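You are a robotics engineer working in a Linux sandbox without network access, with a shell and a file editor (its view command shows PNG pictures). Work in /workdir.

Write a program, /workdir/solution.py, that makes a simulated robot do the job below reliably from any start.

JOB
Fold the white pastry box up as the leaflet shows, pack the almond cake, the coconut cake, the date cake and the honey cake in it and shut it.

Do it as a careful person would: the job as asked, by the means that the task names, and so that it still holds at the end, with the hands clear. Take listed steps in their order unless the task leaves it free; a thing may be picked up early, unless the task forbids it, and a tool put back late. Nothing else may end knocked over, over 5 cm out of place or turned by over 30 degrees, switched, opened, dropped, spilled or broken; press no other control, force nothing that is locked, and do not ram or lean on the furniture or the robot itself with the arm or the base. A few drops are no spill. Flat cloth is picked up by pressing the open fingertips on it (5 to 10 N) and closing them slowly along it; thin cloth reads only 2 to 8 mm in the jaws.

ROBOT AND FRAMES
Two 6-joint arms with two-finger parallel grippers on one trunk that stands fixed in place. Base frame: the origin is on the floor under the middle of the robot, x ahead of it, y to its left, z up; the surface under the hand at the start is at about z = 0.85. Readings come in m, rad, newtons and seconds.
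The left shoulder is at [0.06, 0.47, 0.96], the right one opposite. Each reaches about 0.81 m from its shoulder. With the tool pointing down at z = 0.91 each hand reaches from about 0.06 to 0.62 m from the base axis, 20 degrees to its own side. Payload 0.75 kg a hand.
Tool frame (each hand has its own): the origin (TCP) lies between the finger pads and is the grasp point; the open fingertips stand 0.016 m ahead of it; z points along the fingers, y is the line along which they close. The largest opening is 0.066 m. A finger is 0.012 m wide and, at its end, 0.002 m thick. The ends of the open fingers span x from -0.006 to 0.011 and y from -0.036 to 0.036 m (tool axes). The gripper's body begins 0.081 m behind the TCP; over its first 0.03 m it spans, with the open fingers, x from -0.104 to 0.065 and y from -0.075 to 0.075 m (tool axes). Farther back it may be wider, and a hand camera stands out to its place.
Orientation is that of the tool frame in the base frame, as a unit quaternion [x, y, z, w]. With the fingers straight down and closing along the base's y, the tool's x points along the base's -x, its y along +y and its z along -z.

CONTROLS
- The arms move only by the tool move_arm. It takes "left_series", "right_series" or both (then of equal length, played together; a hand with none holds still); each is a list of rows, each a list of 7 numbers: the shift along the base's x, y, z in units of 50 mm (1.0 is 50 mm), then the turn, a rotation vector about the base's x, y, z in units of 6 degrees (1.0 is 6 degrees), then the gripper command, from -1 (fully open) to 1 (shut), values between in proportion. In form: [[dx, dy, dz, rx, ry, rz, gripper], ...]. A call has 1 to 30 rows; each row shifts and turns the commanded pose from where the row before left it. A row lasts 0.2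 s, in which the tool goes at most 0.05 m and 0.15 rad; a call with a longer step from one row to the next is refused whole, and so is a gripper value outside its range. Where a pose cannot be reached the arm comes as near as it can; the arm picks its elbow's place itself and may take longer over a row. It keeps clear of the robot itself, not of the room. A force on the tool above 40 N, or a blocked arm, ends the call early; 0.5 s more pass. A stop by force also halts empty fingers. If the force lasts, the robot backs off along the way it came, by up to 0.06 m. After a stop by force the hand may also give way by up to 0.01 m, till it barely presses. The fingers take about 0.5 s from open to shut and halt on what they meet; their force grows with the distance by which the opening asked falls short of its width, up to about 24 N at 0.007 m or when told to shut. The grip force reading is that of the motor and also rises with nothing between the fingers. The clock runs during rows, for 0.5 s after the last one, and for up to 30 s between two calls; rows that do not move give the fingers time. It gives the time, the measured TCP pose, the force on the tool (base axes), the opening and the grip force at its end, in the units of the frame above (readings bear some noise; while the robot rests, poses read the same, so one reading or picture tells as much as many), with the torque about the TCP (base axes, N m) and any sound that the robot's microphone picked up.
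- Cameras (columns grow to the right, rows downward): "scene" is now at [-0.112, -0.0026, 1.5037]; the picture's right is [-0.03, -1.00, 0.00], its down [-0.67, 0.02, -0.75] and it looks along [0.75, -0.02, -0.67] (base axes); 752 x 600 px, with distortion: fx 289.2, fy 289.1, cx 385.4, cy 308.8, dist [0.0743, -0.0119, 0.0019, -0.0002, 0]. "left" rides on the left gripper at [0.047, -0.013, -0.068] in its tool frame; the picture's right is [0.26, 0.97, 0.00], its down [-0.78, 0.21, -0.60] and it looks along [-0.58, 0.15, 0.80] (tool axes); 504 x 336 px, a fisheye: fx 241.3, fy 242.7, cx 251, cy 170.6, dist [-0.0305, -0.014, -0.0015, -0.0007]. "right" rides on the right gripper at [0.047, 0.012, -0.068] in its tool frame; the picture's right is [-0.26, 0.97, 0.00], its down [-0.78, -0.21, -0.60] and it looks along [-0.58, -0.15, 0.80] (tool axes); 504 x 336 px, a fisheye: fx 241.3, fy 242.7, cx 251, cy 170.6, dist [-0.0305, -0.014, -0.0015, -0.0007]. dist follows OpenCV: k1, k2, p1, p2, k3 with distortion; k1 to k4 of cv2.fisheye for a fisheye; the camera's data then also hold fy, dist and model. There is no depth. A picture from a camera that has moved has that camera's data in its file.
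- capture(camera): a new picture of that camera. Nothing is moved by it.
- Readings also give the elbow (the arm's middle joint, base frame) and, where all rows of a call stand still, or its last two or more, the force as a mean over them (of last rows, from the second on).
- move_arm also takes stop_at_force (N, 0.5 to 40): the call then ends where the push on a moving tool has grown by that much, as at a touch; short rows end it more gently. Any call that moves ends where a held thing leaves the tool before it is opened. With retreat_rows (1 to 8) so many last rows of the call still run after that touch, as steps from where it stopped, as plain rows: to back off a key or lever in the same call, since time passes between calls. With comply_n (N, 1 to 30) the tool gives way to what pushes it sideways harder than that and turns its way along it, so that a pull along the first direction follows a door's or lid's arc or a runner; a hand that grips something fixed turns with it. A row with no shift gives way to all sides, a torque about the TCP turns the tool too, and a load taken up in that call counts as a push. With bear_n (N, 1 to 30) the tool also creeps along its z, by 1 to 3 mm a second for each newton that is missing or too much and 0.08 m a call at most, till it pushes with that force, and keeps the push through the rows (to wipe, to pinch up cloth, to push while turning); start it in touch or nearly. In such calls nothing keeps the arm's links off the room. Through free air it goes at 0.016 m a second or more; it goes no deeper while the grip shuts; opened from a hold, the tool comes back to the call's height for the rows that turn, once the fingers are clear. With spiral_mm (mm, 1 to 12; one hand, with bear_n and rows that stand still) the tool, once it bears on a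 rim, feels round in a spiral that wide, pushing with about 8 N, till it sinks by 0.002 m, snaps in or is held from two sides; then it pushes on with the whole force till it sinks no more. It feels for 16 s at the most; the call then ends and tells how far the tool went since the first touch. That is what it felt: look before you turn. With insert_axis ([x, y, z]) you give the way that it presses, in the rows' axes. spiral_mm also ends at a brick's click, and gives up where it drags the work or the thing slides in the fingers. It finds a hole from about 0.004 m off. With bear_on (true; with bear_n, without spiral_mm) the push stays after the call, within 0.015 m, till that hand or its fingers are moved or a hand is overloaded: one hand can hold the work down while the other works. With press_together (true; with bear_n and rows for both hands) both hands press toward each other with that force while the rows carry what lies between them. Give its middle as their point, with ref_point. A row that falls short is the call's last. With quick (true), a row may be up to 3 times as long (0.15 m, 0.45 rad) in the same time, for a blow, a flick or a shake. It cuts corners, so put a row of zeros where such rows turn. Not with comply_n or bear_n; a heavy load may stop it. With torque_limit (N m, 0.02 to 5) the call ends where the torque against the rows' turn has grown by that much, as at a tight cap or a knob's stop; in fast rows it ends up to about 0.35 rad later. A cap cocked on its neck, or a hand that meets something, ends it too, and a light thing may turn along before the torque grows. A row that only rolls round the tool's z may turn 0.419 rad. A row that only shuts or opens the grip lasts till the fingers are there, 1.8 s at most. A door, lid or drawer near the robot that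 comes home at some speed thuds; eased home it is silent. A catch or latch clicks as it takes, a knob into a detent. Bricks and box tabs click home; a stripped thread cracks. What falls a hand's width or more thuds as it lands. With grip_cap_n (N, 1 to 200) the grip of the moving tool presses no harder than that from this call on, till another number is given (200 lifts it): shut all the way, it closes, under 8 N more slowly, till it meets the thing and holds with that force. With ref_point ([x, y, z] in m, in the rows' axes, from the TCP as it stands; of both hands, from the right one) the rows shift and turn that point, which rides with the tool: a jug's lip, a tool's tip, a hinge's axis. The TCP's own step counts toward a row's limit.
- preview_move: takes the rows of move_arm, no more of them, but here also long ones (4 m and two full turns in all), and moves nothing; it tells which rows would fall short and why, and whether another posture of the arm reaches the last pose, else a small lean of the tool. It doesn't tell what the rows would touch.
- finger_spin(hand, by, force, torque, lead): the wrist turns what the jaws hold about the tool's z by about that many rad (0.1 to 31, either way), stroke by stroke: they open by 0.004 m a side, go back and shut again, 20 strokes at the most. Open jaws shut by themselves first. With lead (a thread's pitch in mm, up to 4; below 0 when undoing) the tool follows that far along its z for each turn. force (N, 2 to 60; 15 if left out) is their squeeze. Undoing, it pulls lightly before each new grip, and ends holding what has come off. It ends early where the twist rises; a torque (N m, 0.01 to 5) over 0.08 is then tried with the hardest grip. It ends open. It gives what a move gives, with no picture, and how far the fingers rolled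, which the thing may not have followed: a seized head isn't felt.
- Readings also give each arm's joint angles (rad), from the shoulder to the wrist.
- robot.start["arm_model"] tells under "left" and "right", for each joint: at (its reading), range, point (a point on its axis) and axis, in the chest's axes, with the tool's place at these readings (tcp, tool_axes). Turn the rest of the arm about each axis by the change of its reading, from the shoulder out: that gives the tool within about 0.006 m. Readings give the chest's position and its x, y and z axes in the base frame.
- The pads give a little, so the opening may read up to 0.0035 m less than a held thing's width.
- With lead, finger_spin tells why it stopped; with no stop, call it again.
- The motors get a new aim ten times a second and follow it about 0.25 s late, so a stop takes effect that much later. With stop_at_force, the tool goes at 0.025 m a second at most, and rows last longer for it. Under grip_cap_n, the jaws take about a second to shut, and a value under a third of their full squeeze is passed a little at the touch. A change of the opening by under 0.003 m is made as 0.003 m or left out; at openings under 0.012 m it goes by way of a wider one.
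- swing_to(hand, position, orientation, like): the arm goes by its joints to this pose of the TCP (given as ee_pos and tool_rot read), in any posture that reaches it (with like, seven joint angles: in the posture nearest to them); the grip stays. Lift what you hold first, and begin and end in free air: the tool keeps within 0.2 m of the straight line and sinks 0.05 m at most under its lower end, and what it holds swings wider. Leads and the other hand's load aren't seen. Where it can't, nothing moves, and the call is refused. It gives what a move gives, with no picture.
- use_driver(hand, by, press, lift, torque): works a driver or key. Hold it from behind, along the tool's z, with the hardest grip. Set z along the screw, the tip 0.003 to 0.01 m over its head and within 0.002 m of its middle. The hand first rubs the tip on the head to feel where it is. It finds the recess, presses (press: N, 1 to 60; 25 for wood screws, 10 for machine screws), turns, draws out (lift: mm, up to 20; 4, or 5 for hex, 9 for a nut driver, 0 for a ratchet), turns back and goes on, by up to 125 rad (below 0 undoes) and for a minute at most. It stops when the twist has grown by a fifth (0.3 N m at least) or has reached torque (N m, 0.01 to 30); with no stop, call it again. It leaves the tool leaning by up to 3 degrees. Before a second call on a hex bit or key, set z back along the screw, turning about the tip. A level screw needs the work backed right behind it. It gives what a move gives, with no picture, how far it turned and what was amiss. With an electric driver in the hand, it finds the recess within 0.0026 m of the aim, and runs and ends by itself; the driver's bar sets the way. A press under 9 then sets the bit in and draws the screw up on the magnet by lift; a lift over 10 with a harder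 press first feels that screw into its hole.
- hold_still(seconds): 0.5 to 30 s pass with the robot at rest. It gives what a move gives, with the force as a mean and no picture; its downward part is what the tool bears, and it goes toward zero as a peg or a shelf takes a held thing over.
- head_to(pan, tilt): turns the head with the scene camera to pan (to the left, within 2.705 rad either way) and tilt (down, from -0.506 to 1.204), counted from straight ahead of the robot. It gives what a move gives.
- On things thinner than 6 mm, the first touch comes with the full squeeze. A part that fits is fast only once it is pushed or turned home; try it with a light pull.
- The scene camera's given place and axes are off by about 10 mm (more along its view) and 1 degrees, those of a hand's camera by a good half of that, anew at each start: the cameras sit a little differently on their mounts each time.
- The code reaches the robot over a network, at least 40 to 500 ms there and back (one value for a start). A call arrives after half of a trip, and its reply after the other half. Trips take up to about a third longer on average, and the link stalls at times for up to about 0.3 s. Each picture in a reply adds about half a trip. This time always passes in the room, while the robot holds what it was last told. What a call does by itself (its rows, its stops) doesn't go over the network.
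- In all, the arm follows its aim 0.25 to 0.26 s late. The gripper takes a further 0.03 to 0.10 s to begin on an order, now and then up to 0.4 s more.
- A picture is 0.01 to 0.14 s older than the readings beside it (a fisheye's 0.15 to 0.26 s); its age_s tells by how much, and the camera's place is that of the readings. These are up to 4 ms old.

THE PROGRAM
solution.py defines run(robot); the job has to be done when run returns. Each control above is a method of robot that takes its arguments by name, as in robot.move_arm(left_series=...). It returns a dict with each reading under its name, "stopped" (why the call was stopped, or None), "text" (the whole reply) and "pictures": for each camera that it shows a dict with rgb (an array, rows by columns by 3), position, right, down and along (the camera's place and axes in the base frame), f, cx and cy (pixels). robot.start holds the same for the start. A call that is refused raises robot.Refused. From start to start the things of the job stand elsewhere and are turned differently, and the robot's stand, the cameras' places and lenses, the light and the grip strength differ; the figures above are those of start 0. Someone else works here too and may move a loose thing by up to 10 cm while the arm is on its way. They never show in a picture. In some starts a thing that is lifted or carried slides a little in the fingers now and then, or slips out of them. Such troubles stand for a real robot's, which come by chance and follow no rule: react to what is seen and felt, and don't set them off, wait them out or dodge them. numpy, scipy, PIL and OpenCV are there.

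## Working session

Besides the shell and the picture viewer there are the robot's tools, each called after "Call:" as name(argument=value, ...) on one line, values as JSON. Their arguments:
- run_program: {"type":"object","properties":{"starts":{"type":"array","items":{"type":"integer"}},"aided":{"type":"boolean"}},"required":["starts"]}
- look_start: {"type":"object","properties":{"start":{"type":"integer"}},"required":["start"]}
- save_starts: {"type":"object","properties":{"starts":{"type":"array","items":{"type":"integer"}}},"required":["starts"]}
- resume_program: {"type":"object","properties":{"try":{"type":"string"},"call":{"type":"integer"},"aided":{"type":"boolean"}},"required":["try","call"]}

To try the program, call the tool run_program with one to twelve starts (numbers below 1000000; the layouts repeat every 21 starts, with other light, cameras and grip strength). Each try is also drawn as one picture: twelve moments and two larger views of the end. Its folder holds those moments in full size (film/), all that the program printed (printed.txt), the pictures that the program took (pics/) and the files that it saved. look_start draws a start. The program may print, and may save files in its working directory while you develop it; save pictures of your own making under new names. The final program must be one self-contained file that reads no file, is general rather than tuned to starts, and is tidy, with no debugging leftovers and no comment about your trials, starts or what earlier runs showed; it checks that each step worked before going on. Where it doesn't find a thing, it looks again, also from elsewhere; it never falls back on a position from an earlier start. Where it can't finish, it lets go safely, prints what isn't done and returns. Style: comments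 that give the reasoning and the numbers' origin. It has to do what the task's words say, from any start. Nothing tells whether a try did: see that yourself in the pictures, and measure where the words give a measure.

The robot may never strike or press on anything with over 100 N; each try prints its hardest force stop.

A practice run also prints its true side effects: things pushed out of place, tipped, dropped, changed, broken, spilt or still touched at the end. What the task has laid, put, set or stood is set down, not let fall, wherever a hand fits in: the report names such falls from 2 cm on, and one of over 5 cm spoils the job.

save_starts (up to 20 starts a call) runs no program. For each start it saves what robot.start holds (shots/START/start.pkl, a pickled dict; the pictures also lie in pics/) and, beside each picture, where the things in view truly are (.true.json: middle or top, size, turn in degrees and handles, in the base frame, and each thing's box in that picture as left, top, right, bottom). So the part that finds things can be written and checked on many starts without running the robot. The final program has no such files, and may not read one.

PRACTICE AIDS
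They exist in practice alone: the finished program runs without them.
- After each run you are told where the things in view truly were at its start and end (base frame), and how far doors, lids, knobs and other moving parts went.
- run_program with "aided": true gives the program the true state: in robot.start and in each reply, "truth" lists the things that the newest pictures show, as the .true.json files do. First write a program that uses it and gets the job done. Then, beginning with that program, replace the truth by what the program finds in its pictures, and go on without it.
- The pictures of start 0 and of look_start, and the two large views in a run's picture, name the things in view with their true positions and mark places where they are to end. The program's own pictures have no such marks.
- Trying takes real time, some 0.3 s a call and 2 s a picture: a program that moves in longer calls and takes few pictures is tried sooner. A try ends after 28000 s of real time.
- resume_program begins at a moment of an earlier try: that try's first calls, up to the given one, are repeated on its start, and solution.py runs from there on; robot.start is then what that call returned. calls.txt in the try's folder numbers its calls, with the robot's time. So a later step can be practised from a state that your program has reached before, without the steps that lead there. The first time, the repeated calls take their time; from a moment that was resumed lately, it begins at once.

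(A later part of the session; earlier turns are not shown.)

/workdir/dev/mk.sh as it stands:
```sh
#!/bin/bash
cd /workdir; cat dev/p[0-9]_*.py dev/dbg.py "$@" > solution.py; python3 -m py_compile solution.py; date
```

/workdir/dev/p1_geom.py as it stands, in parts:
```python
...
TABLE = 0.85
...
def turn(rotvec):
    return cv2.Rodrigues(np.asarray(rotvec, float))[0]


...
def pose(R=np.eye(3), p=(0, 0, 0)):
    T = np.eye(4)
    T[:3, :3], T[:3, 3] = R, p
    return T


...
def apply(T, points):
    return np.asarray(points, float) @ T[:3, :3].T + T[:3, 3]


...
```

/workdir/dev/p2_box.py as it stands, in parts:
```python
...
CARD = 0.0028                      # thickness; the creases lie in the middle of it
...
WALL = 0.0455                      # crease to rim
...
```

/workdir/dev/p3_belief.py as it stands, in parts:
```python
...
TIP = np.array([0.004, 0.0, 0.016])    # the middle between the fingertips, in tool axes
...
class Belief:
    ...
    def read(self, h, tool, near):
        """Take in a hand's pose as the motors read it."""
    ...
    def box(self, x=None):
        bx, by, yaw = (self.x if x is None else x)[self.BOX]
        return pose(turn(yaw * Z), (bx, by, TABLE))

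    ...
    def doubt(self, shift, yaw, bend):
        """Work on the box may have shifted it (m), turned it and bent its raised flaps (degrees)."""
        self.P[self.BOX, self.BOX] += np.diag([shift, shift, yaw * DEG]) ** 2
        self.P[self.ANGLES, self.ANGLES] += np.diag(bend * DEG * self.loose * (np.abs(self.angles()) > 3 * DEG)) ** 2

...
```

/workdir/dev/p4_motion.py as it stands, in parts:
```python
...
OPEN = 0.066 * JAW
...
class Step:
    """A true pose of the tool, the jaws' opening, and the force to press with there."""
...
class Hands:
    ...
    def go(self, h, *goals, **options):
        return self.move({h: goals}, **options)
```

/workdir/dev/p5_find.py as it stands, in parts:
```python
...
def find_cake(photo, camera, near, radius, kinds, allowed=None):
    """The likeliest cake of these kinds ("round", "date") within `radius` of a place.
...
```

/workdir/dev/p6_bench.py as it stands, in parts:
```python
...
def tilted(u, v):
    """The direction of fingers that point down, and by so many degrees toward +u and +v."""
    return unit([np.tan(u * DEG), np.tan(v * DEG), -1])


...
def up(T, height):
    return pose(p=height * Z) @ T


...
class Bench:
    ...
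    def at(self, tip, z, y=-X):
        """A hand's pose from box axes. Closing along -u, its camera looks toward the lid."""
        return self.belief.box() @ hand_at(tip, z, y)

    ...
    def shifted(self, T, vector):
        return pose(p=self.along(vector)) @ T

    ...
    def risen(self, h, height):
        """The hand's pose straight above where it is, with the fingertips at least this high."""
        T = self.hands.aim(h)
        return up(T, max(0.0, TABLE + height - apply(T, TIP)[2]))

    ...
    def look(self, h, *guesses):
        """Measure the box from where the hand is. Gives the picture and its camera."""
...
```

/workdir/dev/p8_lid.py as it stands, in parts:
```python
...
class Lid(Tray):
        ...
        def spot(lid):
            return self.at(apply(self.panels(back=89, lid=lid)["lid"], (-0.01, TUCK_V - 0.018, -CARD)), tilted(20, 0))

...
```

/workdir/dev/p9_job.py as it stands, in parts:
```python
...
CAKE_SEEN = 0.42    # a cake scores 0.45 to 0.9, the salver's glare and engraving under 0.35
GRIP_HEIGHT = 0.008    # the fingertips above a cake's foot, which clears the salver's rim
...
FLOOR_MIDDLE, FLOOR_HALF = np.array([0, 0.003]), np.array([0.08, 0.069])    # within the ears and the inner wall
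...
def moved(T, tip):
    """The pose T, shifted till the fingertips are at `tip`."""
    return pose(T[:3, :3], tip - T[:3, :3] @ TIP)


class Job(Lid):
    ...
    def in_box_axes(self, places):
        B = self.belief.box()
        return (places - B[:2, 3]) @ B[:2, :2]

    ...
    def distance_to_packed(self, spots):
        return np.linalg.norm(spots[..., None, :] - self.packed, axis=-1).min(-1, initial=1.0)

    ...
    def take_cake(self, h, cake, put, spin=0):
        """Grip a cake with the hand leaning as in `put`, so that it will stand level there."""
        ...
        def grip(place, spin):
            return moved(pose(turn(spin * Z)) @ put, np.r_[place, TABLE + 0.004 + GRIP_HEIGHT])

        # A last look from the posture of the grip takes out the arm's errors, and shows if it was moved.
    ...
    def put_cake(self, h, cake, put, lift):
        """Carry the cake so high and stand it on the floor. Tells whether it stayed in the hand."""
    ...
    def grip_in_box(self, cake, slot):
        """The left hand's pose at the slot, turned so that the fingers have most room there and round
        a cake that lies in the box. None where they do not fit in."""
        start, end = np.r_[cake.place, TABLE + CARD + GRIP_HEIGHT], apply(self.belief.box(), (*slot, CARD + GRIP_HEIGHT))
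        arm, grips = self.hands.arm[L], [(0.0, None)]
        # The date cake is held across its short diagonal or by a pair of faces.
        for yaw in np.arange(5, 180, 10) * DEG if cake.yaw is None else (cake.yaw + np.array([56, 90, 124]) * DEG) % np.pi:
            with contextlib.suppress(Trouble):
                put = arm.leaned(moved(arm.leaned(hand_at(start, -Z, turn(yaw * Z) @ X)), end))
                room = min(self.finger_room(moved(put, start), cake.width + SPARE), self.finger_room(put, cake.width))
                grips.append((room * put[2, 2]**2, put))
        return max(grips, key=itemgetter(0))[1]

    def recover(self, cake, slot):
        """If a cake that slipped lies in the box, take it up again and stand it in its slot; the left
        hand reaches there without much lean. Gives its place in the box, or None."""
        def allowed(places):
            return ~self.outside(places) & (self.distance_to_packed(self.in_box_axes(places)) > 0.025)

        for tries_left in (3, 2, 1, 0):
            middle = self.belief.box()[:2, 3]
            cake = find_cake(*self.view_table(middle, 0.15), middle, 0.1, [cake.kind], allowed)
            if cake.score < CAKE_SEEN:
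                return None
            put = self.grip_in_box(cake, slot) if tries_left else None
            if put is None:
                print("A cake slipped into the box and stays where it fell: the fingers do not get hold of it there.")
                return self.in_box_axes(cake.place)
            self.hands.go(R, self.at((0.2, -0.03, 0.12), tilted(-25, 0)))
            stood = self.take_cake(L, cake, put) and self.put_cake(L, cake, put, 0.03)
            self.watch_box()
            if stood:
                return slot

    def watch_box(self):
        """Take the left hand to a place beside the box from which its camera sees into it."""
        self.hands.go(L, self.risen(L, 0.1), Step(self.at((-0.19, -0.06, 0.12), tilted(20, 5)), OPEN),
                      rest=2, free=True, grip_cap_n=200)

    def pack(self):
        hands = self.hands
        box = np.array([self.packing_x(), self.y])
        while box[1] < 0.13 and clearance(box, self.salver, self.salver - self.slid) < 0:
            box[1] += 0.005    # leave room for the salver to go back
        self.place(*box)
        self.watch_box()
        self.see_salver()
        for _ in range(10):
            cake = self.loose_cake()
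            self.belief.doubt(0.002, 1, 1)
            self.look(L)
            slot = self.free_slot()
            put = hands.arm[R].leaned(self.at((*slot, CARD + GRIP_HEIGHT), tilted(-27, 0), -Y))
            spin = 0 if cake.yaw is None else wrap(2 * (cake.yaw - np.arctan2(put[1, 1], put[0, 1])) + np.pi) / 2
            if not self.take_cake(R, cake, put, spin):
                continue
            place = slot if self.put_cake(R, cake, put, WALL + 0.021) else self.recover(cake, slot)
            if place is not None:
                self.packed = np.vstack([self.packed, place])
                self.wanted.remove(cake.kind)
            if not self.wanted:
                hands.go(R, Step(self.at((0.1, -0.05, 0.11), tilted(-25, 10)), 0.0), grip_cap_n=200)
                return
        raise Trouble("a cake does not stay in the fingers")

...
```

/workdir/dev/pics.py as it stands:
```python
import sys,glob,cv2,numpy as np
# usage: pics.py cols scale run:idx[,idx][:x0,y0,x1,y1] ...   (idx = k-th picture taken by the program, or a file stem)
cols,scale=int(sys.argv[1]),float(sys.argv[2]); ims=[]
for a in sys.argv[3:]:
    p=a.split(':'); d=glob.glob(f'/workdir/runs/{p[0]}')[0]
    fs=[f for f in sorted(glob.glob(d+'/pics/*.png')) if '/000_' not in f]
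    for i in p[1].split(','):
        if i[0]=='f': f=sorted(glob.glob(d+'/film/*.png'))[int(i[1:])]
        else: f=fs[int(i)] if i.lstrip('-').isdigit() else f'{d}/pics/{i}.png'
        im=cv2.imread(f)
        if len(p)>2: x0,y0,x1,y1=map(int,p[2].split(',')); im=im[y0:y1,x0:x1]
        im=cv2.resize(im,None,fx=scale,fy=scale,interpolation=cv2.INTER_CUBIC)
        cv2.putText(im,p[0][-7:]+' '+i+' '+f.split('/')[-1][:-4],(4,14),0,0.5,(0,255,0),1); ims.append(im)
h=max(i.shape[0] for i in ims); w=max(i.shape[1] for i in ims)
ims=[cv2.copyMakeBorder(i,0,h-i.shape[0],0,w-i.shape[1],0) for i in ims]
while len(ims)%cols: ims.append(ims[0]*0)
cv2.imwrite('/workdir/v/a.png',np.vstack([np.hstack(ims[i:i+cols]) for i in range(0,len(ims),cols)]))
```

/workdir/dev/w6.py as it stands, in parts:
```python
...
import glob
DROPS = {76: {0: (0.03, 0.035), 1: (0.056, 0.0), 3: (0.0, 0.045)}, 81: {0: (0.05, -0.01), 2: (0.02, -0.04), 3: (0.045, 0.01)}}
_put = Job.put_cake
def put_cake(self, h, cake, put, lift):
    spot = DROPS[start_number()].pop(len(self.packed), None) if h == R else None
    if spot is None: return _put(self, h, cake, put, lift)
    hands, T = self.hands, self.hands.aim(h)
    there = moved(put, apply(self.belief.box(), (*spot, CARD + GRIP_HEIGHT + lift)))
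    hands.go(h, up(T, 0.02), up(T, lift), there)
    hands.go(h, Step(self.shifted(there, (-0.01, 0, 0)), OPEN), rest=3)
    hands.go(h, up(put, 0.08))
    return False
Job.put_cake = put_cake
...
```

```bash
cd /workdir && cut -c1-170 runs/062_start76/out.txt | sed -n 8,80p; ls runs/062_start76/pics | grep png | tr '\n' ' '
```

```text
[174 424s] view_table:1085 R 328,11,151 off 1,1,1 F 0,0,-3 op 68.3 |   
  salver 0.69 cake err -5,-5
[176 427s] view_table:1085 R 326,20,140 off 0,1,0 F 1,-3,-1 op 68.3 |   
  (177) cake 0.90 105 date err -6,-5 yaw -74.0
  (178) see left 0.58 0.1s err -1,-6,0 to 86/90 in 93/89 lw 94/90
[179 434s] take_cake:1862 R 334,13,72 off -1,1,0 F 0,-4,-1 op 68.3 |   
  (180) cake 0.84 110 date err -4,-9 yaw -74.0
[181 438s] take_cake:1867 R 315,6,12 off -1,-2,0 F 0,1,2 op 53.9 |   
[182 441s] take_cake:1869 R 315,5,11 off -2,-3,-1 F 0,1,2 op 32.1 | dat=322,-276,863  
[183 445s] put_cake:2168 R 29,33,79 off -1,-2,1 F 5,-4,-1 op 32.1 | dat=351,8,928 li=23 rw=98  
[184 447s] put_cake:2169 R 20,35,80 off 0,0,2 F 6,-4,-1 op 68.3 | dat=352,9,862  
[185 448s] put_cake:2170 R -45,-23,94 off -2,-4,4 F 6,-4,-2 op 68.3 |   
[186 453s] view_table:1085 R 30,-51,150 off -1,1,0 F -3,1,-2 op 68.3 |   
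  (187) cake 0.85 90 date err -3,-3 yaw -90.0
  in box at 25,31 none
[188 458s] view_table:1085 R 324,14,142 off -1,-1,2 F -2,4,1 op 68.3 |   
  (189) cake 0.73  almo err -4,-9
  (190) see left 0.61 0.1s err -1,-7,0 to 86/90 in 93/89 lw 94/90
[191 465s] take_cake:1862 R 380,80,71 off 1,-1,-1 F 0,0,2 op 68.3 |   
  (192) cake 0.78  almo err -7,-11
[193 467s] take_cake:1867 R 359,76,12 off 0,-1,0 F 0,1,2 op 64.1 |   
[194 471s] take_cake:1869 R 357,76,11 off -1,-2,-1 F 0,0,2 op 41.7 | alm=393,-317,864  
[195 474s] put_cake:2168 R 56,-3,80 off 0,-3,2 F 5,-3,0 op 41.7 | alm=316,-17,933  
[196 476s] put_cake:2169 R 46,-1,80 off 0,-1,3 F 6,-3,-1 op 68.3 | alm=317,-16,863  
[197 478s] put_cake:2170 R -43,-21,93 off 0,-2,2 F 7,-3,-2 op 68.3 |   
[198 483s] view_table:1085 R 31,-52,148 off 0,0,-2 F -1,0,-3 op 68.3 |   
  (199) cake 0.75  almo err -4,-3
  in box at 51,-5 closing 165 lean 0
[200 486s] recover:1934 R 201,-29,121 off 1,1,1 F -4,3,0 op 68.3 |   
[201 490s] take_cake:1862 L 49,-5,74 off -1,-1,-3 F -8,-4,-1 op 68.1 |   
  (202) cake 0.45  almo err -8,-3
[203 492s] take_cake:1867 L 51,-8,16 off 0,1,4 F 0,1,3 op 64.1 |   
[204 496s] take_cake:1869 L 51,-10,14 off 0,-1,2 F 0,0,4 op 36.0 | alm=312,-14,862  
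[205 498s] put_cake:1885 L 47,-11,44 off 90,8,6 F -8,-4,-1 op 19.1 | alm=312,-14,863  STOP in row 3 (left hand): the held thing left the tool; the commanded p
[206 500s] put_cake:1887 L 48,-10,42 off 1,1,-2 F 0,0,1 op 0.0 |   
[207 502s] put_cake:1894 L 47,-11,42 off 0,1,-2 F -5,-3,0 op 51.4 |   
[208 505s] put_cake:1895 L -41,-18,91 off 2,1,-2 F 6,4,0 op 51.4 |   
[209 509s] watch_box:1942 L -188,-60,120 off 2,0,0 F 3,3,0 op 68.1 |   
[210 512s] view_table:1085 R 30,-54,154 off -1,-2,4 F 6,-3,-2 op 68.3 |   
  (211) cake 0.73  almo err -5,-3
  in box at 49,-11 closing 165 lean 0
[212 515s] recover:1934 R 201,-27,117 off 1,3,-3 F -4,4,1 op 68.3 |   
[213 519s] take_cake:1862 L 50,-11,80 off 1,0,3 F -1,0,2 op 68.1 |   
  (214) cake 0.51  almo err -7,-5
[215 521s] take_cake:1867 L 51,-13,13 off 0,0,1 F 1,-1,2 op 63.9 |   
[216 525s] take_cake:1869 L 50,-14,9 off -1,-2,-3 F -1,0,2 op 41.5 | alm=308,-14,863  
[217 527s] put_cake:1885 L -45,-20,23 off -2,-1,-10 F 5,2,0 op 41.2 | alm=302,82,875  
[218 529s] put_cake:1885 L -42,-18,9 off 1,1,1 F 0,0,4 op 41.2 | alm=304,80,863  
[219 530s] put_cake:1894 L -43,-19,5 off 0,0,-3 F 1,-1,2 op 51.6 |   
[220 532s] put_cake:1895 L -43,-18,84 off 0,1,-4 F 1,0,-3 op 51.6 | alm=303,80,863  
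[221 536s] watch_box:1942 L -190,-62,119 off 0,-2,-1 F 3,3,1 op 68.3 |   
[222 539s] view_table:1085 R 325,17,138 off 1,2,-2 F 0,0,-3 op 68.3 |   
  (223) cake 0.75  coco err -6,-6
  (224) see left 0.60 0.1s err -1,-7,0 to 86/90 in 93/89 lw 94/90
[225 545s] take_cake:1862 R 303,120,70 off 2,2,-1 F 0,0,2 op 68.3 |   
  (226) cake 0.76  coco err -7,-10
[227 548s] take_cake:1867 R 281,116,11 off -2,-1,-1 F -1,1,1 op 65.1 |   
[228 552s] take_cake:1869 R 281,115,10 off -2,-2,-2 F 0,0,3 op 39.0 | coc=433,-244,864  
[229 556s] put_cake:1885 R 14,-23,35 off -3,-4,1 F -1,-1,2 op 39.2 | coc=297,23,888  
[230 558s] put_cake:1885 R 16,-20,9 off -1,-1,0 F -1,0,5 op 39.2 | coc=300,21,863  
[231 559s] put_cake:1894 R 16,-20,8 off -1,-1,-1 F -1,1,3 op 50.7 |   
[232 561s] put_cake:1895 R 17,-19,86 off 0,0,-3 F -1,0,-4 op 50.7 |   
[233 566s] view_table:1085 R 324,13,138 off 0,-1,-2 F -2,4,1 op 68.3 |   
  (234) cake 0.73  hone err -8,-6
  (235) see left 0.61 0.1s err -1,-7,0 to 86/90 in 93/89 lw 94/90
[236 572s] take_cake:1862 R 262,43,70 off 0,1,-2 F 0,0,2 op 68.3 |   
  (237) cake 0.55  hone err -7,-8
[238 575s] take_cake:1867 R 240,41,13 off -1,-2,1 F 0,0,2 op 64.1 |   
[239 579s] take_cake:1869 R 241,41,12 off -1,-2,0 F 0,0,2 op 37.3 | hon=358,-203,864  
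[240 582s] put_cake:2168 R -2,42,79 off -2,-3,2 F 7,-5,-2 op 37.8 | hon=361,40,932  
[241 584s] put_cake:2169 R -12,44,80 off -2,-1,3 F 7,-4,-1 op 67.8 | hon=383,61,875/t108 lbe=90  
[242 586s] put_cake:2170 R -29,24,94 off -3,-2,3 F 8,-4,-1 op 67.8 |   
[243 590s] view_table:1085 R 29,-53,148 off -2,-1,-2 F 0,1,-3 op 67.8 |   
209_left.png 213_left.png 216_right.png 219_right.png 220_left.png 222_right.png 230_right.png 232_right.png 233_left.png 235_right.png 243_right.png 246_left.png 256_right.png 259_left.png 269_right.png 270_left.png 272_right.png 281_right.png 282_left.png 284_right.png 291_right.png 295_left.png 308_left.png 311_scene.png 
```

```bash
cd /workdir && cut -c1-170 runs/062_start76/out.txt | sed -n 81,90p; ls runs/062_start76/pics | grep png | sed -n 1,200p | tail -n 12 | tr '\n' ' '; python3 dev/pics.py 2 1.3 062_start76:230_right,246_left,259_left,291_right
```

```text
  (244) cake 0.66  hone err 10,2
  in box at -33,74 none
[245 593s] pack:1967 R 101,-49,111 off 1,1,1 F -5,2,0 op 0.0 |   
[246 595s] view_lid:1617 L -110,41,209 off 0,1,-1 F -3,-3,-1 op 68.3 |   
  (247) see left 0.60 0.1s err -1,-7,0 to 86/90 in 93/89 lw 94/90
[248 601s] lower_lid:1725 R 20,-79,22 off 0,2,2 F 4,-1,1 op 0.0 L -19,186,116 off 2,-3,0 F -4,-6,-1 op 68.3 | box=326,39,-90 alm=308,81,863 coc=306,22,863 dat=359,11,862 
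[249 606s] lower_lid:1727 L -21,-62,100 off -1,-1,-3 F 6,5,0 op 68.3 R 22,-74,22 off 2,7,2 F 3,-1,1 op 0.0 | box=329,40,-88 alm=310,81,863 coc=309,21,863 dat=363,13,862 h
[250 610s] lower_lid:1730 R 31,92,21 off 1,3,-1 F -4,7,-1 op 0.0 | box=322,41,-90 alm=304,83,863 ba=91 coc=301,23,863 dat=355,12,862 hon=379,61,875/t90 li=63  
[251 612s] lower_lid:1732 L -19,-51,95 off 1,-1,1 F -5,-4,0 op 44.7 | box=317,41,-89 alm=299,83,863 ba=90 coc=297,24,863 dat=351,13,862 hon=366,71,875/t90 li=64 tu=71  
[252 614s] lower_lid:1733 L -23,-44,79 off -3,2,-2 F 4,0,1 op 33.5 R 30,85,21 off 0,-4,-1 F -2,7,-1 op 0.0 | box=321,45,-93 alm=304,88,863 coc=298,29,863 dat=352,15,862 h
256_right.png 259_left.png 269_right.png 270_left.png 272_right.png 281_right.png 282_left.png 284_right.png 291_right.png 295_left.png 308_left.png 311_scene.png 
```

View /workdir/v/a.png

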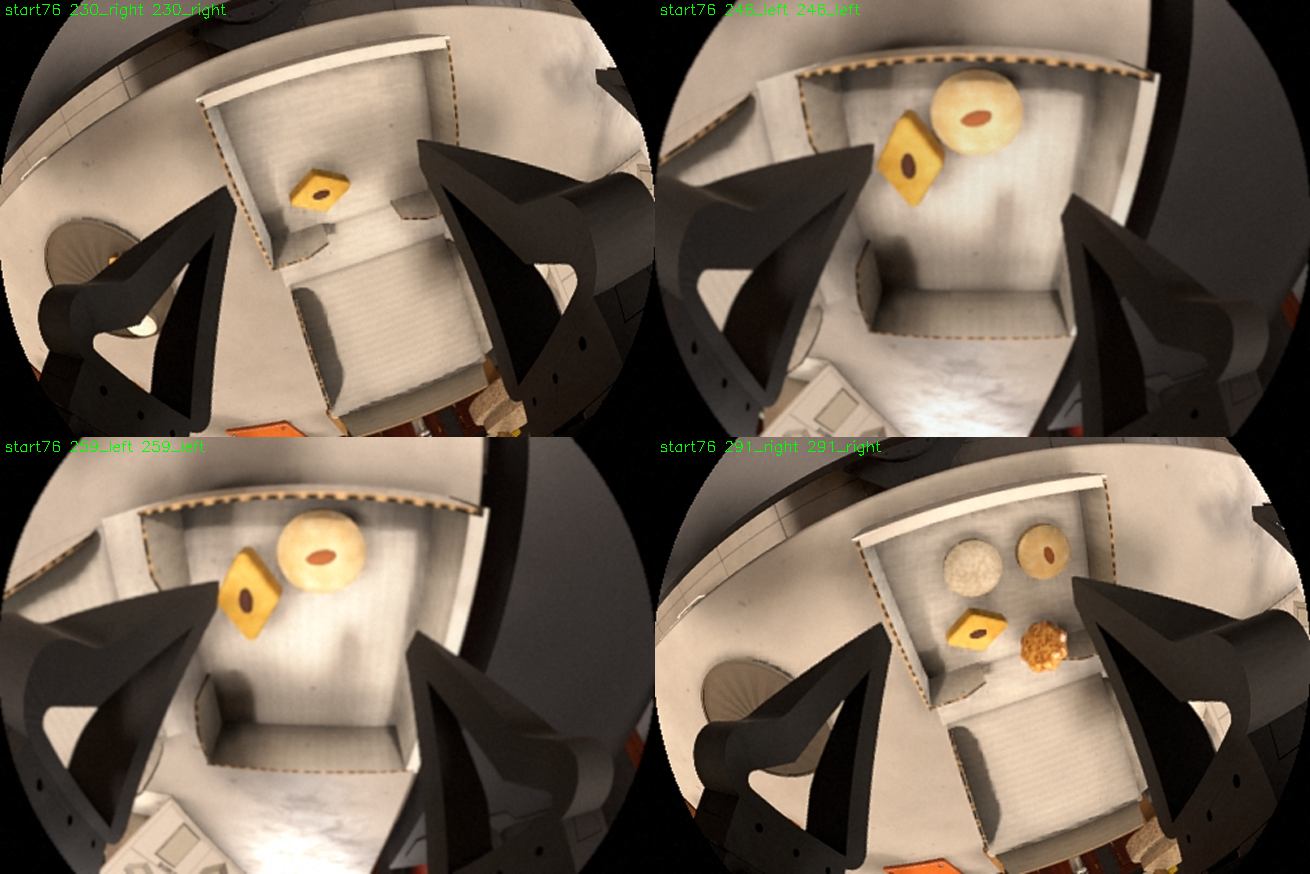

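```bash
cd /workdir && python3 - <<'E'
s=open('dev/p9_job.py').read()
s=s.replace('''            return moved(pose(turn(spin * Z)) @ put, np.r_[place, TABLE + 0.004 + GRIP_HEIGHT])
''','''            return moved(pose(turn(spin * Z)) @ put, np.r_[place, apply(put, TIP)[2] + 0.001])
''')
s=s.replace('''        start, end = np.r_[cake.place, TABLE + CARD + GRIP_HEIGHT], apply(self.belief.box(), (*slot, CARD + GRIP_HEIGHT))
        arm, grips = self.hands.arm[L], [(0.0, None)]
''','''        end = apply(self.belief.box(), (*slot, CARD + 0.004))    # there is no salver's rim to clear here
        start, arm = np.r_[cake.place, end[2]], self.hands.arm[L]
        grips = [(-0.006, None)]    # the light box gives way by that much to a finger's slanting back
''')
s=s.replace('''                grips.append((room * put[2, 2]**2, put))
''','''                grips.append((room - 0.02 * (1 + put[2, 2]), put))    # and the less lean the better
''')
open('dev/p9_job.py','w').write(s)
s=open('dev/w6.py').read()
s=s.replace("3: (0.0, 0.045)}","3: (0.0, 0.03)}").replace("self.shifted(there, (-0.01, 0, 0))","there")
open('dev/w6.py','w').write(s)
E
dev/mk.sh dev/w6.py
```

```text
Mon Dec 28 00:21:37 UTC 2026
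```

Call:
resume_program(try="061_start76", call=166, aided=true)

```text
start 76: the program ran to its end; ended at 655 s after 103 calls; force stops 0; side effects: none; picture: runs/063_start76/film.png
truly, at the start (base frame, m): white pastry box middle [0.351, 0.066, 0.851], turned -109.0 degrees; almond cake middle [0.397, -0.317, 0.864], turned 16.0 degrees; white pastry box inside top [0.353, 0.066, 0.853], turned -109.0 degrees; coconut cake middle [0.438, -0.244, 0.864], turned -74.0 degrees; date cake middle [0.324, -0.276, 0.863], turned -74.0 degrees; honey cake middle [0.364, -0.203, 0.863], turned 16.0 degrees; white pastry box right side middle [0.315, -0.037, 0.851], turned to 0.0 degrees (shut 90.0, open 0.0); white pastry box front wall middle [0.257, 0.099, 0.851], turned to -0.0 degrees (shut 90.0, open 0.0); white pastry box right front ear middle [0.219, -0.003, 0.851], turned to -0.0 degrees (shut 90.0, open 0.0); white pastry box wall top middle [0.233, 0.107, 0.851], turned to -0.0 degrees (shut 90.0, open 0.0); white pastry box inner wall middle [0.209, 0.116, 0.851], turned to -0.0 degrees (shut 90.0, open 0.0); white pastry box right back ear middle [0.408, -0.069, 0.851], turned to 0.0 degrees (shut 90.0, open 0.0); white pastry box back wall middle [0.445, 0.034, 0.851], turned to -0.0 degrees (shut 90.0, open 0.0); white pastry box left side middle [0.387, 0.169, 0.851], turned to 0.0 degrees (shut 90.0, open 0.0); white pastry box left front ear middle [0.291, 0.203, 0.851], turned to 0.0 degrees (shut 90.0, open 0.0); cake salver middle [0.381, -0.26, 0.853], turned -29.0 degrees
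truly, at the end (base frame, m): white pastry box middle [0.323, 0.044, 0.851], turned -93.0 degrees; white pastry box inside top [0.324, 0.044, 0.853], turned -93.0 degrees; white pastry box wall top middle [0.249, 0.048, 0.897], turned to 89.8 degrees (shut 90.0, open 0.0); white pastry box lid flap middle [0.257, 0.048, 0.878], turned to 86.8 degrees (shut 90.0, open 0.0); white pastry box front wall middle [0.246, 0.049, 0.874], turned to 89.3 degrees (shut 90.0, open 0.0); white pastry box inner wall middle [0.253, 0.048, 0.874], turned to 89.3 degrees (shut 90.0, open 0.0); white pastry box lid middle [0.33, 0.043, 0.897], turned to 92.7 degrees (shut 90.0, open 0.0); white pastry box left side middle [0.328, 0.13, 0.874], turned to 89.6 degrees (shut 90.0, open 0.0); white pastry box right lid wing middle [0.322, -0.036, 0.88], turned to 97.5 degrees (shut 90.0, open 0.0); white pastry box right side middle [0.317, -0.042, 0.874], turned to 90.7 degrees (shut 90.0, open 0.0); white pastry box back wall middle [0.4, 0.039, 0.874], turned to 87.3 degrees (shut 90.0, open 0.0); cake salver middle [0.381, -0.26, 0.853], turned -29.0 degrees; orange half middle [0.595, -0.425, 0.868], turned 83.0 degrees; orange half middle [0.68, -0.425, 0.868], turned 88.0 degrees
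truly, parts that move: white pastry box right side turns from 90 (shut) to 0 (open) degrees: 0 at the start, 0 to 90.8 on the way, 90.7 at the end; white pastry box front wall turns from 90 (shut) to 0 (open) degrees: -0 at the start, -0 to 89.4 on the way, 89.3 at the end; white pastry box right front ear turns from 90 (shut) to 0 (open) degrees: -0 at the start, -0 to 89.6 on the way, 89.6 at the end; white pastry box wall top turns from 90 (shut) to 0 (open) degrees: -0 at the start, -0 to 90 on the way, 89.8 at the end; white pastry box inner wall turns from 90 (shut) to 0 (open) degrees: -0 at the start, -0 to 89.3 on the way, 89.3 at the end; white pastry box right back ear turns from 90 (shut) to 0 (open) degrees: 0 at the start, 0 to 91.2 on the way, 89.9 at the end; white pastry box back wall turns from 90 (shut) to 0 (open) degrees: -0 at the start, -0 to 90.6 on the way, 87.3 at the end; white pastry box left side turns from 90 (shut) to 0 (open) degrees: 0 at the start, 0 to 89.6 on the way, 89.6 at the end
DONE
```

Call:
resume_program(try="061_start81", call=167, aided=true)

```text
start 81: the program ran to its end; ended at 494 s after 78 calls; force stops 0; side effects: almond cake was dropped, not set down; almond cake was let fall 5 cm into its place; picture: runs/064_start81/film.png
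truly, at the start (base frame, m): white pastry box middle [0.369, 0.182, 0.851], turned -122.0 degrees; almond cake middle [0.434, -0.144, 0.864], turned 76.0 degrees; white pastry box inside top [0.37, 0.182, 0.853], turned -122.0 degrees; coconut cake middle [0.391, -0.072, 0.864], turned -14.0 degrees; date cake middle [0.362, -0.187, 0.863], turned -14.0 degrees; honey cake middle [0.319, -0.115, 0.863], turned 76.0 degrees; white pastry box right side middle [0.31, 0.09, 0.851], turned to 0.0 degrees (shut 90.0, open 0.0); white pastry box front wall middle [0.285, 0.236, 0.851], turned to -0.0 degrees (shut 90.0, open 0.0); white pastry box right front ear middle [0.225, 0.145, 0.851], turned to -0.0 degrees (shut 90.0, open 0.0); cake salver middle [0.376, -0.13, 0.853], turned 31.0 degrees; white pastry box wall top middle [0.263, 0.25, 0.851], turned to -0.0 degrees (shut 90.0, open 0.0); white pastry box right back ear middle [0.394, 0.038, 0.851], turned to 0.0 degrees (shut 90.0, open 0.0); white pastry box back wall middle [0.453, 0.129, 0.851], turned to -0.0 degrees (shut 90.0, open 0.0); white pastry box inner wall middle [0.242, 0.263, 0.851], turned to -0.0 degrees (shut 90.0, open 0.0); white pastry box left side middle [0.428, 0.275, 0.851], turned to 0.0 degrees (shut 90.0, open 0.0); white pastry box left front ear middle [0.342, 0.329, 0.851], turned to -0.0 degrees (shut 90.0, open 0.0)
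truly, at the end (base frame, m): white pastry box middle [0.332, 0.105, 0.851], turned -89.0 degrees; almond cake middle [0.288, 0.082, 0.863], turned 81.0 degrees; white pastry box inside top [0.333, 0.105, 0.853], turned -89.0 degrees; coconut cake middle [0.316, 0.085, 0.873], turned -8.0 degrees; date cake middle [0.313, 0.143, 0.862], turned -85.0 degrees; honey cake middle [0.36, 0.115, 0.862], turned 78.0 degrees; white pastry box left side middle [0.33, 0.191, 0.874], turned to 90.0 degrees (shut 90.0, open 0.0); white pastry box left front ear middle [0.257, 0.161, 0.874], turned to 89.6 degrees (shut 90.0, open 0.0); white pastry box wall top middle [0.258, 0.103, 0.897], turned to 88.3 degrees (shut 90.0, open 0.0); white pastry box left lid wing middle [0.479, 0.19, 0.943], turned to 91.1 degrees (shut 90.0, open 0.0); white pastry box left back ear middle [0.403, 0.167, 0.874], turned to 89.9 degrees (shut 90.0, open 0.0); cake salver middle [0.372, -0.166, 0.853], turned 33.0 degrees; white pastry box front wall middle [0.255, 0.103, 0.874], turned to 89.4 degrees (shut 90.0, open 0.0); white pastry box back wall middle [0.428, 0.107, 0.863], turned to 29.8 degrees (shut 90.0, open 0.0); white pastry box lid middle [0.492, 0.108, 0.93], turned to 21.4 degrees (shut 90.0, open 0.0); white pastry box lid flap middle [0.529, 0.109, 1.001], turned to 65.1 degrees (shut 90.0, open 0.0)
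truly, parts that move: white pastry box right side turns from 90 (shut) to 0 (open) degrees: 0 at the start, 0 to 161.1 on the way, 90.6 at the end; white pastry box front wall turns from 90 (shut) to 0 (open) degrees: -0 at the start, -0 to 90.6 on the way, 89.4 at the end; white pastry box right front ear turns from 90 (shut) to 0 (open) degrees: -0 at the start, -78.8 to 172 on the way, 89.6 at the end; white pastry box wall top turns from 90 (shut) to 0 (open) degrees: -0 at the start, -0 to 91.3 on the way, 88.3 at the end; white pastry box right back ear turns from 90 (shut) to 0 (open) degrees: 0 at the start, -78.9 to 172 on the way, 89.5 at the end; white pastry box back wall turns from 90 (shut) to 0 (open) degrees: -0 at the start, -3.6 to 87.2 on the way, 29.8 at the end; white pastry box inner wall turns from 90 (shut) to 0 (open) degrees: -0 at the start, -0 to 132.5 on the way, 90.8 at the end; white pastry box left side turns from 90 (shut) to 0 (open) degrees: 0 at the start, 0 to 161.4 on the way, 90 at the end
TROUBLE a cake is not to be seen
```

```bash
cd /workdir && for r in 063_start76 064_start81; do echo $r; grep -E " L -?[0-9]|in box|cake [0-9]|put_cake:21|TROUBLE|DONE" runs/$r/out.txt | grep -v "watch_box\|lower_lid\|view_\|put_cake:189\|put_cake:2171\|press\|let_go\|wall\|put_cake:2169" | cut -c1-130 | head -60; done
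```

```text
063_start76
  (177) cake 0.89 105 date err -6,-5 yaw -74.0
  (180) cake 0.85 110 date err -4,-9 yaw -74.0
[184 447s] put_cake:2170 R 29,35,79 off -1,0,2 F 6,-4,-1 op 68.3 | dat=354,8,862  
  (187) cake 0.85 85 date err -4,-3 yaw -90.0
  in box at 25,31 closing 175 lean 0
[189 461s] take_cake:1862 L 25,32,76 off 0,1,3 F -1,0,1 op 68.1 |   
  (190) cake 0.81 85 date err -6,-8 yaw -90.0
[191 464s] take_cake:1867 L 31,29,9 off 1,0,2 F 0,1,2 op 53.6 |   
[192 469s] take_cake:1869 L 29,28,5 off -1,-2,-3 F -2,-1,1 op 26.6 | dat=350,7,862  
[193 471s] put_cake:1885 L -45,-21,21 off -2,-2,-8 F 5,3,-1 op 27.3 | dat=302,83,877  
[194 473s] put_cake:1885 L -41,-18,6 off 2,1,2 F -1,1,6 op 27.3 | dat=304,79,862  
  (199) cake 0.71  almo err -4,-9
  (202) cake 0.76  almo err -7,-12
[206 502s] put_cake:2170 R 54,-2,79 off -2,-2,1 F 3,-2,0 op 68.3 | alm=317,-17,863  
  (209) cake 0.67  almo err -3,-3
  in box at 51,-5 closing 175 lean 0
[211 515s] take_cake:1862 L 49,-5,71 off -2,0,-2 F -6,-3,-1 op 68.3 |   
  (212) cake 0.49  almo err -5,-3
[213 518s] take_cake:1867 L 51,-7,10 off 1,0,3 F 0,0,3 op 64.1 |   
[214 522s] take_cake:1869 L 51,-7,8 off 0,0,0 F -1,-1,2 op 39.0 | alm=315,-17,863  
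[215 525s] put_cake:1885 L -19,31,25 off -2,1,-7 F 6,3,0 op 39.5 | alm=354,53,879  
[216 526s] put_cake:1885 L -17,32,9 off 0,2,2 F 1,1,5 op 39.5 | alm=355,51,863  
  (221) cake 0.74  coco err -6,-6
  (224) cake 0.76  coco err -7,-10
  (232) cake 0.72  hone err -8,-6
  (235) cake 0.59  hone err -5,-10
[239 581s] put_cake:2170 R -2,28,80 off -2,-2,3 F 7,-4,-1 op 68.3 | coc=299,22,863 hon=320,-18,862/t180  
  (242) cake 0.73  hone err -4,-2
  in box at 51,-3 closing 175 lean 0
[244 594s] take_cake:1862 L 49,-3,71 off -1,-1,-1 F -9,-4,-2 op 68.3 |   
  (245) cake 0.61  hone err -7,-6
[246 597s] take_cake:1867 L 56,-5,10 off 1,0,2 F 1,1,2 op 64.1 |   
[247 601s] take_cake:1869 L 56,-7,7 off 1,-2,0 F -2,-1,1 op 40.0 | coc=297,23,863 hon=316,-18,862/t180  
[248 603s] put_cake:1885 L 39,35,32 off -4,5,0 F -1,0,2 op 40.0 | coc=297,24,863 hon=358,-2,887/t180  
[249 605s] put_cake:1885 L 44,31,9 off 1,1,3 F 1,1,3 op 40.0 | hon=354,-6,864/t180  
DONE
064_start81
  (178) cake 0.84 165 date err -7,-3 yaw -12.0
  (181) cake 0.90 170 date err -3,-4 yaw -12.0
[185 386s] put_cake:2170 R 50,-12,80 off 0,-2,3 F 6,-4,-1 op 68.0 | dat=320,51,862  
  (188) cake 0.78 95 date err -5,-4 yaw -86.0
  in box at 54,-15 closing 5 lean 0
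[190 399s] take_cake:1862 L 55,-17,73 off 2,-1,1 F 0,0,2 op 68.0 |   
  (191) cake 0.79 95 date err -2,-2 yaw -86.0
[192 401s] take_cake:1867 L 49,-10,11 off -2,2,3 F 1,1,2 op 53.7 |   
[193 404s] take_cake:1869 L 49,-10,8 off -2,2,0 F 0,0,2 op 31.7 | dat=323,51,862  
[194 406s] put_cake:1885 L -45,-18,28 off -2,1,-4 F 3,1,0 op 31.7 | dat=313,145,882  
[195 407s] put_cake:1885 L -44,-18,9 off -1,1,2 F 1,1,4 op 31.7 | dat=314,144,862  
  (200) cake 0.72  hone err -5,-4
  (203) cake 0.54  hone err -4,2
  (211) cake 0.48  almo err -6,-5
  (214) cake 0.65  almo err -5,-5
[218 452s] put_cake:2170 R 16,-46,80 off -4,-6,3 F 7,-4,-1 op 68.2 | alm=288,84,863  
  (221) cake 0.41  almo err -5,-4
  (223) cake 0.42  coco err -9,-3
  (226) cake 0.62  coco err -4,-4
  (234) cake 0.32  almo err 27,-310
  (236) cake 0.31  coco err 112,-135
  (238) cake 0.33  hone err 52,-91
  (240) cake 0.34  hone err 138,-219
  (242) cake 0.32  almo err 23,-429
TROUBLE a cake is not to be seen
```

```bash
cd /workdir && ls runs/064_start81/pics | grep png | tail -n 22 | tr '\n' ' '; ls runs/063_start76/pics | grep png | tail -n 26 | tr '\n' ' '; ls runs/06[234]*/cake_*.pkl | wc -l; sed -n 1,30p dev/t_cake*.py 2>/dev/null | head -40; grep -n "class Photo" -A32 dev/p2_box.py
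```

```text
210_right.png 212_right.png 213_left.png 216_right.png 223_right.png 227_left.png 236_right.png 237_left.png 240_right.png 248_right.png 249_left.png 251_right.png 259_right.png 261_right.png 262_left.png 264_right.png 273_right.png 275_right.png 277_right.png 279_right.png 281_right.png 284_scene.png 210_left.png 214_left.png 217_right.png 220_right.png 221_left.png 223_right.png 231_right.png 234_left.png 244_right.png 245_left.png 247_right.png 255_right.png 258_left.png 268_right.png 269_left.png 271_right.png 279_right.png 280_left.png 283_right.png 290_right.png 293_left.png 304_left.png 316_left.png 319_scene.png 44
125:class Photo:
126-    """One picture, with what is needed to look for the box's edges in it."""
127-
128-    def __init__(self, pic, black=0.36):
129-        self.pic = pic
130-        self.grey = pic["rgb"].astype(np.float32).mean(2)
131-        # The robot is black and a fisheye's corners are too: no card is to be found there.
132-        shade = cv2.GaussianBlur(self.grey, (0, 0), 1.2) / np.percentile(self.grey, 92)
133-        dark = cv2.morphologyEx((shade < black).astype(np.uint8), cv2.MORPH_OPEN, np.ones((5, 5), np.uint8))
134-        # The sheen on a finger is a dim patch with black round it.
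135-        dark |= cv2.morphologyEx(dark, cv2.MORPH_CLOSE, np.ones((51, 51), np.uint8)) & (shade < 1.5 * black)
136-        dark[[0, -1]] = dark[:, [0, -1]] = 1
137-        self.blind = cv2.dilate(dark, np.ones((7, 7), np.uint8)).astype(np.float32)
138-
139-    def sample(self, image, px):
140-        px = px.astype(np.float32)
141-        return cv2.remap(image, px[..., 0], px[..., 1], cv2.INTER_LINEAR, borderMode=cv2.BORDER_REPLICATE)
142-
143-    def marks(self, camera, angles):
144-        """The marks in sight of a camera (box frame): indices, pixels, normals, and the pixels'
145-        motion along the normals for a small move of the box and for each flap's angle."""
146-        poses = panel_poses(angles)
147-        T = np.array([poses[name] for name in NAMES])[MARK_PANEL]
148-        eye, face = camera[:3, 3], T[:, :3, 2]
149-        points = np.einsum("nij,nj->ni", T[:, :3, :3], MARK_PLACE) + T[:, :3, 3]
150-        out = np.einsum("nij,nj->ni", T[:, :3, :3], MARK_OUT)
151-        facing = (unit(eye - points) * face).sum(1)
152-        points = points + np.sign(facing)[:, None] * face * CARD / 2
153-        px = project(self.pic, camera, points)
154-        keep = (self.sample(self.blind, px[None])[0] < 0.5) & (np.abs(facing) > 0.12)
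155-        keep &= (points - eye) @ camera[:3, 2] > 0.01
156-        keep[keep] = ~hidden(poses, eye, points[keep], MARK_PANEL[keep])
157-        index = np.flatnonzero(keep)
```

```bash
cd /workdir && python3 dev/pics.py 2 1.3 064_start81:259_right,262_left,223_right 063_start76:290_right
```

```text
(no output)
```

View /workdir/v/a.png

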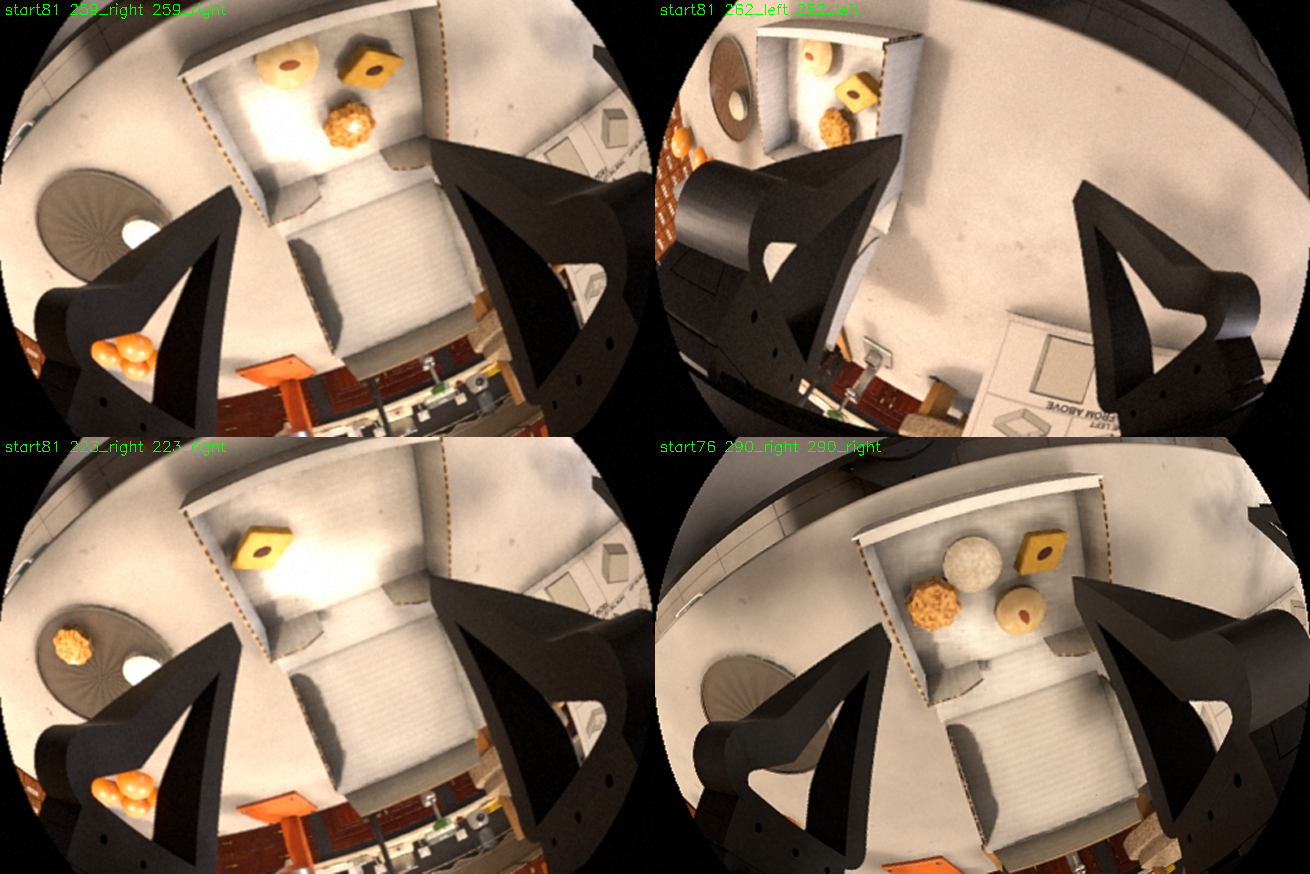

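```bash
cd /workdir && python3 - <<'E'
s=open('dev/p9_job.py').read()
a=s.index("    def recover(self, cake, slot):"); b=s.index("    def watch_box(self):")
new='''    def recover(self, cake, slot):
        """If a cake that slipped lies in the box, take it up again and stand it in its slot; the left
        hand reaches there without much lean. Gives its place in the box, or None."""
        def allowed(places):
            spots = self.in_box_axes(places)
            return (np.abs(spots - FLOOR_MIDDLE) < FLOOR_HALF - 0.008).all(-1) & (self.distance_to_packed(spots) > 0.025)

        hands = self.hands
        hands.go(R, self.at((0.2, -0.03, 0.12), tilted(-25, 0), -X - Y))
        for tries_left in (3, 2, 1, 0):
            # With the camera straight over the floor, the walls hide none of it.
            hands.go(L, Step(self.at((-0.02, 0, 0.1), tilted(20, 0), -Y), OPEN), rest=2, free=True)
            self.belief.doubt(0.004, 2, 1)
            cake = find_cake(*self.look(L), self.belief.box()[:2, 3], 0.1, [cake.kind], allowed)
            if cake.score < CAKE_SEEN:
                return None
            put = self.grip_in_box(cake, slot) if tries_left else None
            if put is None:
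                print("A cake slipped into the box and stays where it fell: the fingers do not get hold of it there.")
                return self.in_box_axes(cake.place)
            if self.take_cake(L, cake, put) and self.put_cake(L, cake, put, 0.03):
                return slot

'''
s=s[:a]+new+s[b:]
s=s.replace('''            place = slot if self.put_cake(R, cake, put, WALL + 0.021) else self.recover(cake, slot)
''','''            place = slot
            if not self.put_cake(R, cake, put, WALL + 0.021):
                place = self.recover(cake, slot)
                self.watch_box()
''')
open('dev/p9_job.py','w').write(s)
s=open('dev/w6.py').read()
s=s.replace("DROPS = {76: {0: (0.03, 0.035), 1: (0.056, 0.0), 3: (0.0, 0.03)}, 81: {0: (0.05, -0.01), 2: (0.02, -0.04), 3: (0.045, 0.01)}}",
"DROPS = {76: {0: (0.14, 0.0, 0.01), 1: (0.056, 0.02), 2: (0.03, -0.035), 3: (0.15, 0.03, 0.01)}, 81: {1: (0.15, -0.01, 0.01), 2: (0.02, -0.04), 3: (0.05, 0.02)}}")
s=s.replace("there = moved(put, apply(self.belief.box(), (*spot, CARD + GRIP_HEIGHT + lift)))\n    hands.go(h, up(T, 0.02), up(T, lift), there)",
"there = moved(put, apply(self.belief.box(), (*spot[:2], CARD + GRIP_HEIGHT + (spot[2] if len(spot) > 2 else lift))))\n    hands.go(h, up(T, 0.02), up(T, lift), up(there, 0.05 * (len(spot) > 2)), there)")
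s=s.replace("    hands.go(h, up(put, 0.08))\n","    hands.go(h, self.risen(h, 0.085), up(put, 0.08))\n")
open('dev/w6.py','w').write(s)
E
dev/mk.sh dev/w6.py
```

```text
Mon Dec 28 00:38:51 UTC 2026
```

Call:
resume_program(try="061_start76", call=166, aided=true)

```text
start 76: the program ran to its end; ended at 681 s after 110 calls; force stops 0; side effects: honey cake was dropped, not set down; honey cake was let fall 6 cm into its place; picture: runs/065_start76/film.png
truly, at the start (base frame, m): white pastry box middle [0.351, 0.066, 0.851], turned -109.0 degrees; almond cake middle [0.397, -0.317, 0.864], turned 16.0 degrees; white pastry box inside top [0.353, 0.066, 0.853], turned -109.0 degrees; coconut cake middle [0.438, -0.244, 0.864], turned -74.0 degrees; date cake middle [0.324, -0.276, 0.863], turned -74.0 degrees; honey cake middle [0.364, -0.203, 0.863], turned 16.0 degrees; white pastry box right side middle [0.315, -0.037, 0.851], turned to 0.0 degrees (shut 90.0, open 0.0); white pastry box front wall middle [0.257, 0.099, 0.851], turned to -0.0 degrees (shut 90.0, open 0.0); white pastry box right front ear middle [0.219, -0.003, 0.851], turned to -0.0 degrees (shut 90.0, open 0.0); white pastry box wall top middle [0.233, 0.107, 0.851], turned to -0.0 degrees (shut 90.0, open 0.0); white pastry box inner wall middle [0.209, 0.116, 0.851], turned to -0.0 degrees (shut 90.0, open 0.0); white pastry box right back ear middle [0.408, -0.069, 0.851], turned to 0.0 degrees (shut 90.0, open 0.0); white pastry box back wall middle [0.445, 0.034, 0.851], turned to -0.0 degrees (shut 90.0, open 0.0); white pastry box left side middle [0.387, 0.169, 0.851], turned to 0.0 degrees (shut 90.0, open 0.0); white pastry box left front ear middle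 [0.291, 0.203, 0.851], turned to 0.0 degrees (shut 90.0, open 0.0); cake salver middle [0.381, -0.26, 0.853], turned -29.0 degrees
truly, at the end (base frame, m): white pastry box middle [0.322, 0.044, 0.851], turned -94.0 degrees; white pastry box inside top [0.324, 0.044, 0.853], turned -94.0 degrees; date cake middle [0.318, -0.103, 0.859], turned -90.0 degrees; white pastry box wall top middle [0.249, 0.049, 0.897], turned to 89.8 degrees (shut 90.0, open 0.0); white pastry box lid flap middle [0.257, 0.048, 0.878], turned to 86.8 degrees (shut 90.0, open 0.0); white pastry box front wall middle [0.245, 0.049, 0.874], turned to 89.3 degrees (shut 90.0, open 0.0); white pastry box inner wall middle [0.253, 0.048, 0.874], turned to 89.3 degrees (shut 90.0, open 0.0); white pastry box lid middle [0.329, 0.043, 0.896], turned to 92.7 degrees (shut 90.0, open 0.0); white pastry box left side middle [0.328, 0.13, 0.874], turned to 89.6 degrees (shut 90.0, open 0.0); white pastry box right lid wing middle [0.321, -0.036, 0.879], turned to 97.5 degrees (shut 90.0, open 0.0); white pastry box right side middle [0.316, -0.042, 0.874], turned to 90.7 degrees (shut 90.0, open 0.0); white pastry box back wall middle [0.4, 0.039, 0.874], turned to 87.3 degrees (shut 90.0, open 0.0); cake salver middle [0.381, -0.26, 0.853], turned -29.0 degrees; orange half middle [0.595, -0.425, 0.868], turned 83.0 degrees; orange half middle [0.68, -0.425, 0.868], turned 88.0 degrees
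truly, parts that move: white pastry box right side turns from 90 (shut) to 0 (open) degrees: 0 at the start, 0 to 90.8 on the way, 90.7 at the end; white pastry box front wall turns from 90 (shut) to 0 (open) degrees: -0 at the start, -0 to 89.4 on the way, 89.3 at the end; white pastry box right front ear turns from 90 (shut) to 0 (open) degrees: -0 at the start, -0 to 89.6 on the way, 89.6 at the end; white pastry box wall top turns from 90 (shut) to 0 (open) degrees: -0 at the start, -0 to 90 on the way, 89.8 at the end; white pastry box inner wall turns from 90 (shut) to 0 (open) degrees: -0 at the start, -0 to 89.3 on the way, 89.3 at the end; white pastry box right back ear turns from 90 (shut) to 0 (open) degrees: 0 at the start, 0 to 91.2 on the way, 90.5 at the end; white pastry box back wall turns from 90 (shut) to 0 (open) degrees: -0 at the start, -0 to 90.6 on the way, 87.3 at the end; white pastry box left side turns from 90 (shut) to 0 (open) degrees: 0 at the start, 0 to 89.6 on the way, 89.6 at the end
A cake slipped into the box and stays where it fell: the fingers do not get hold of it there.
DONE
```

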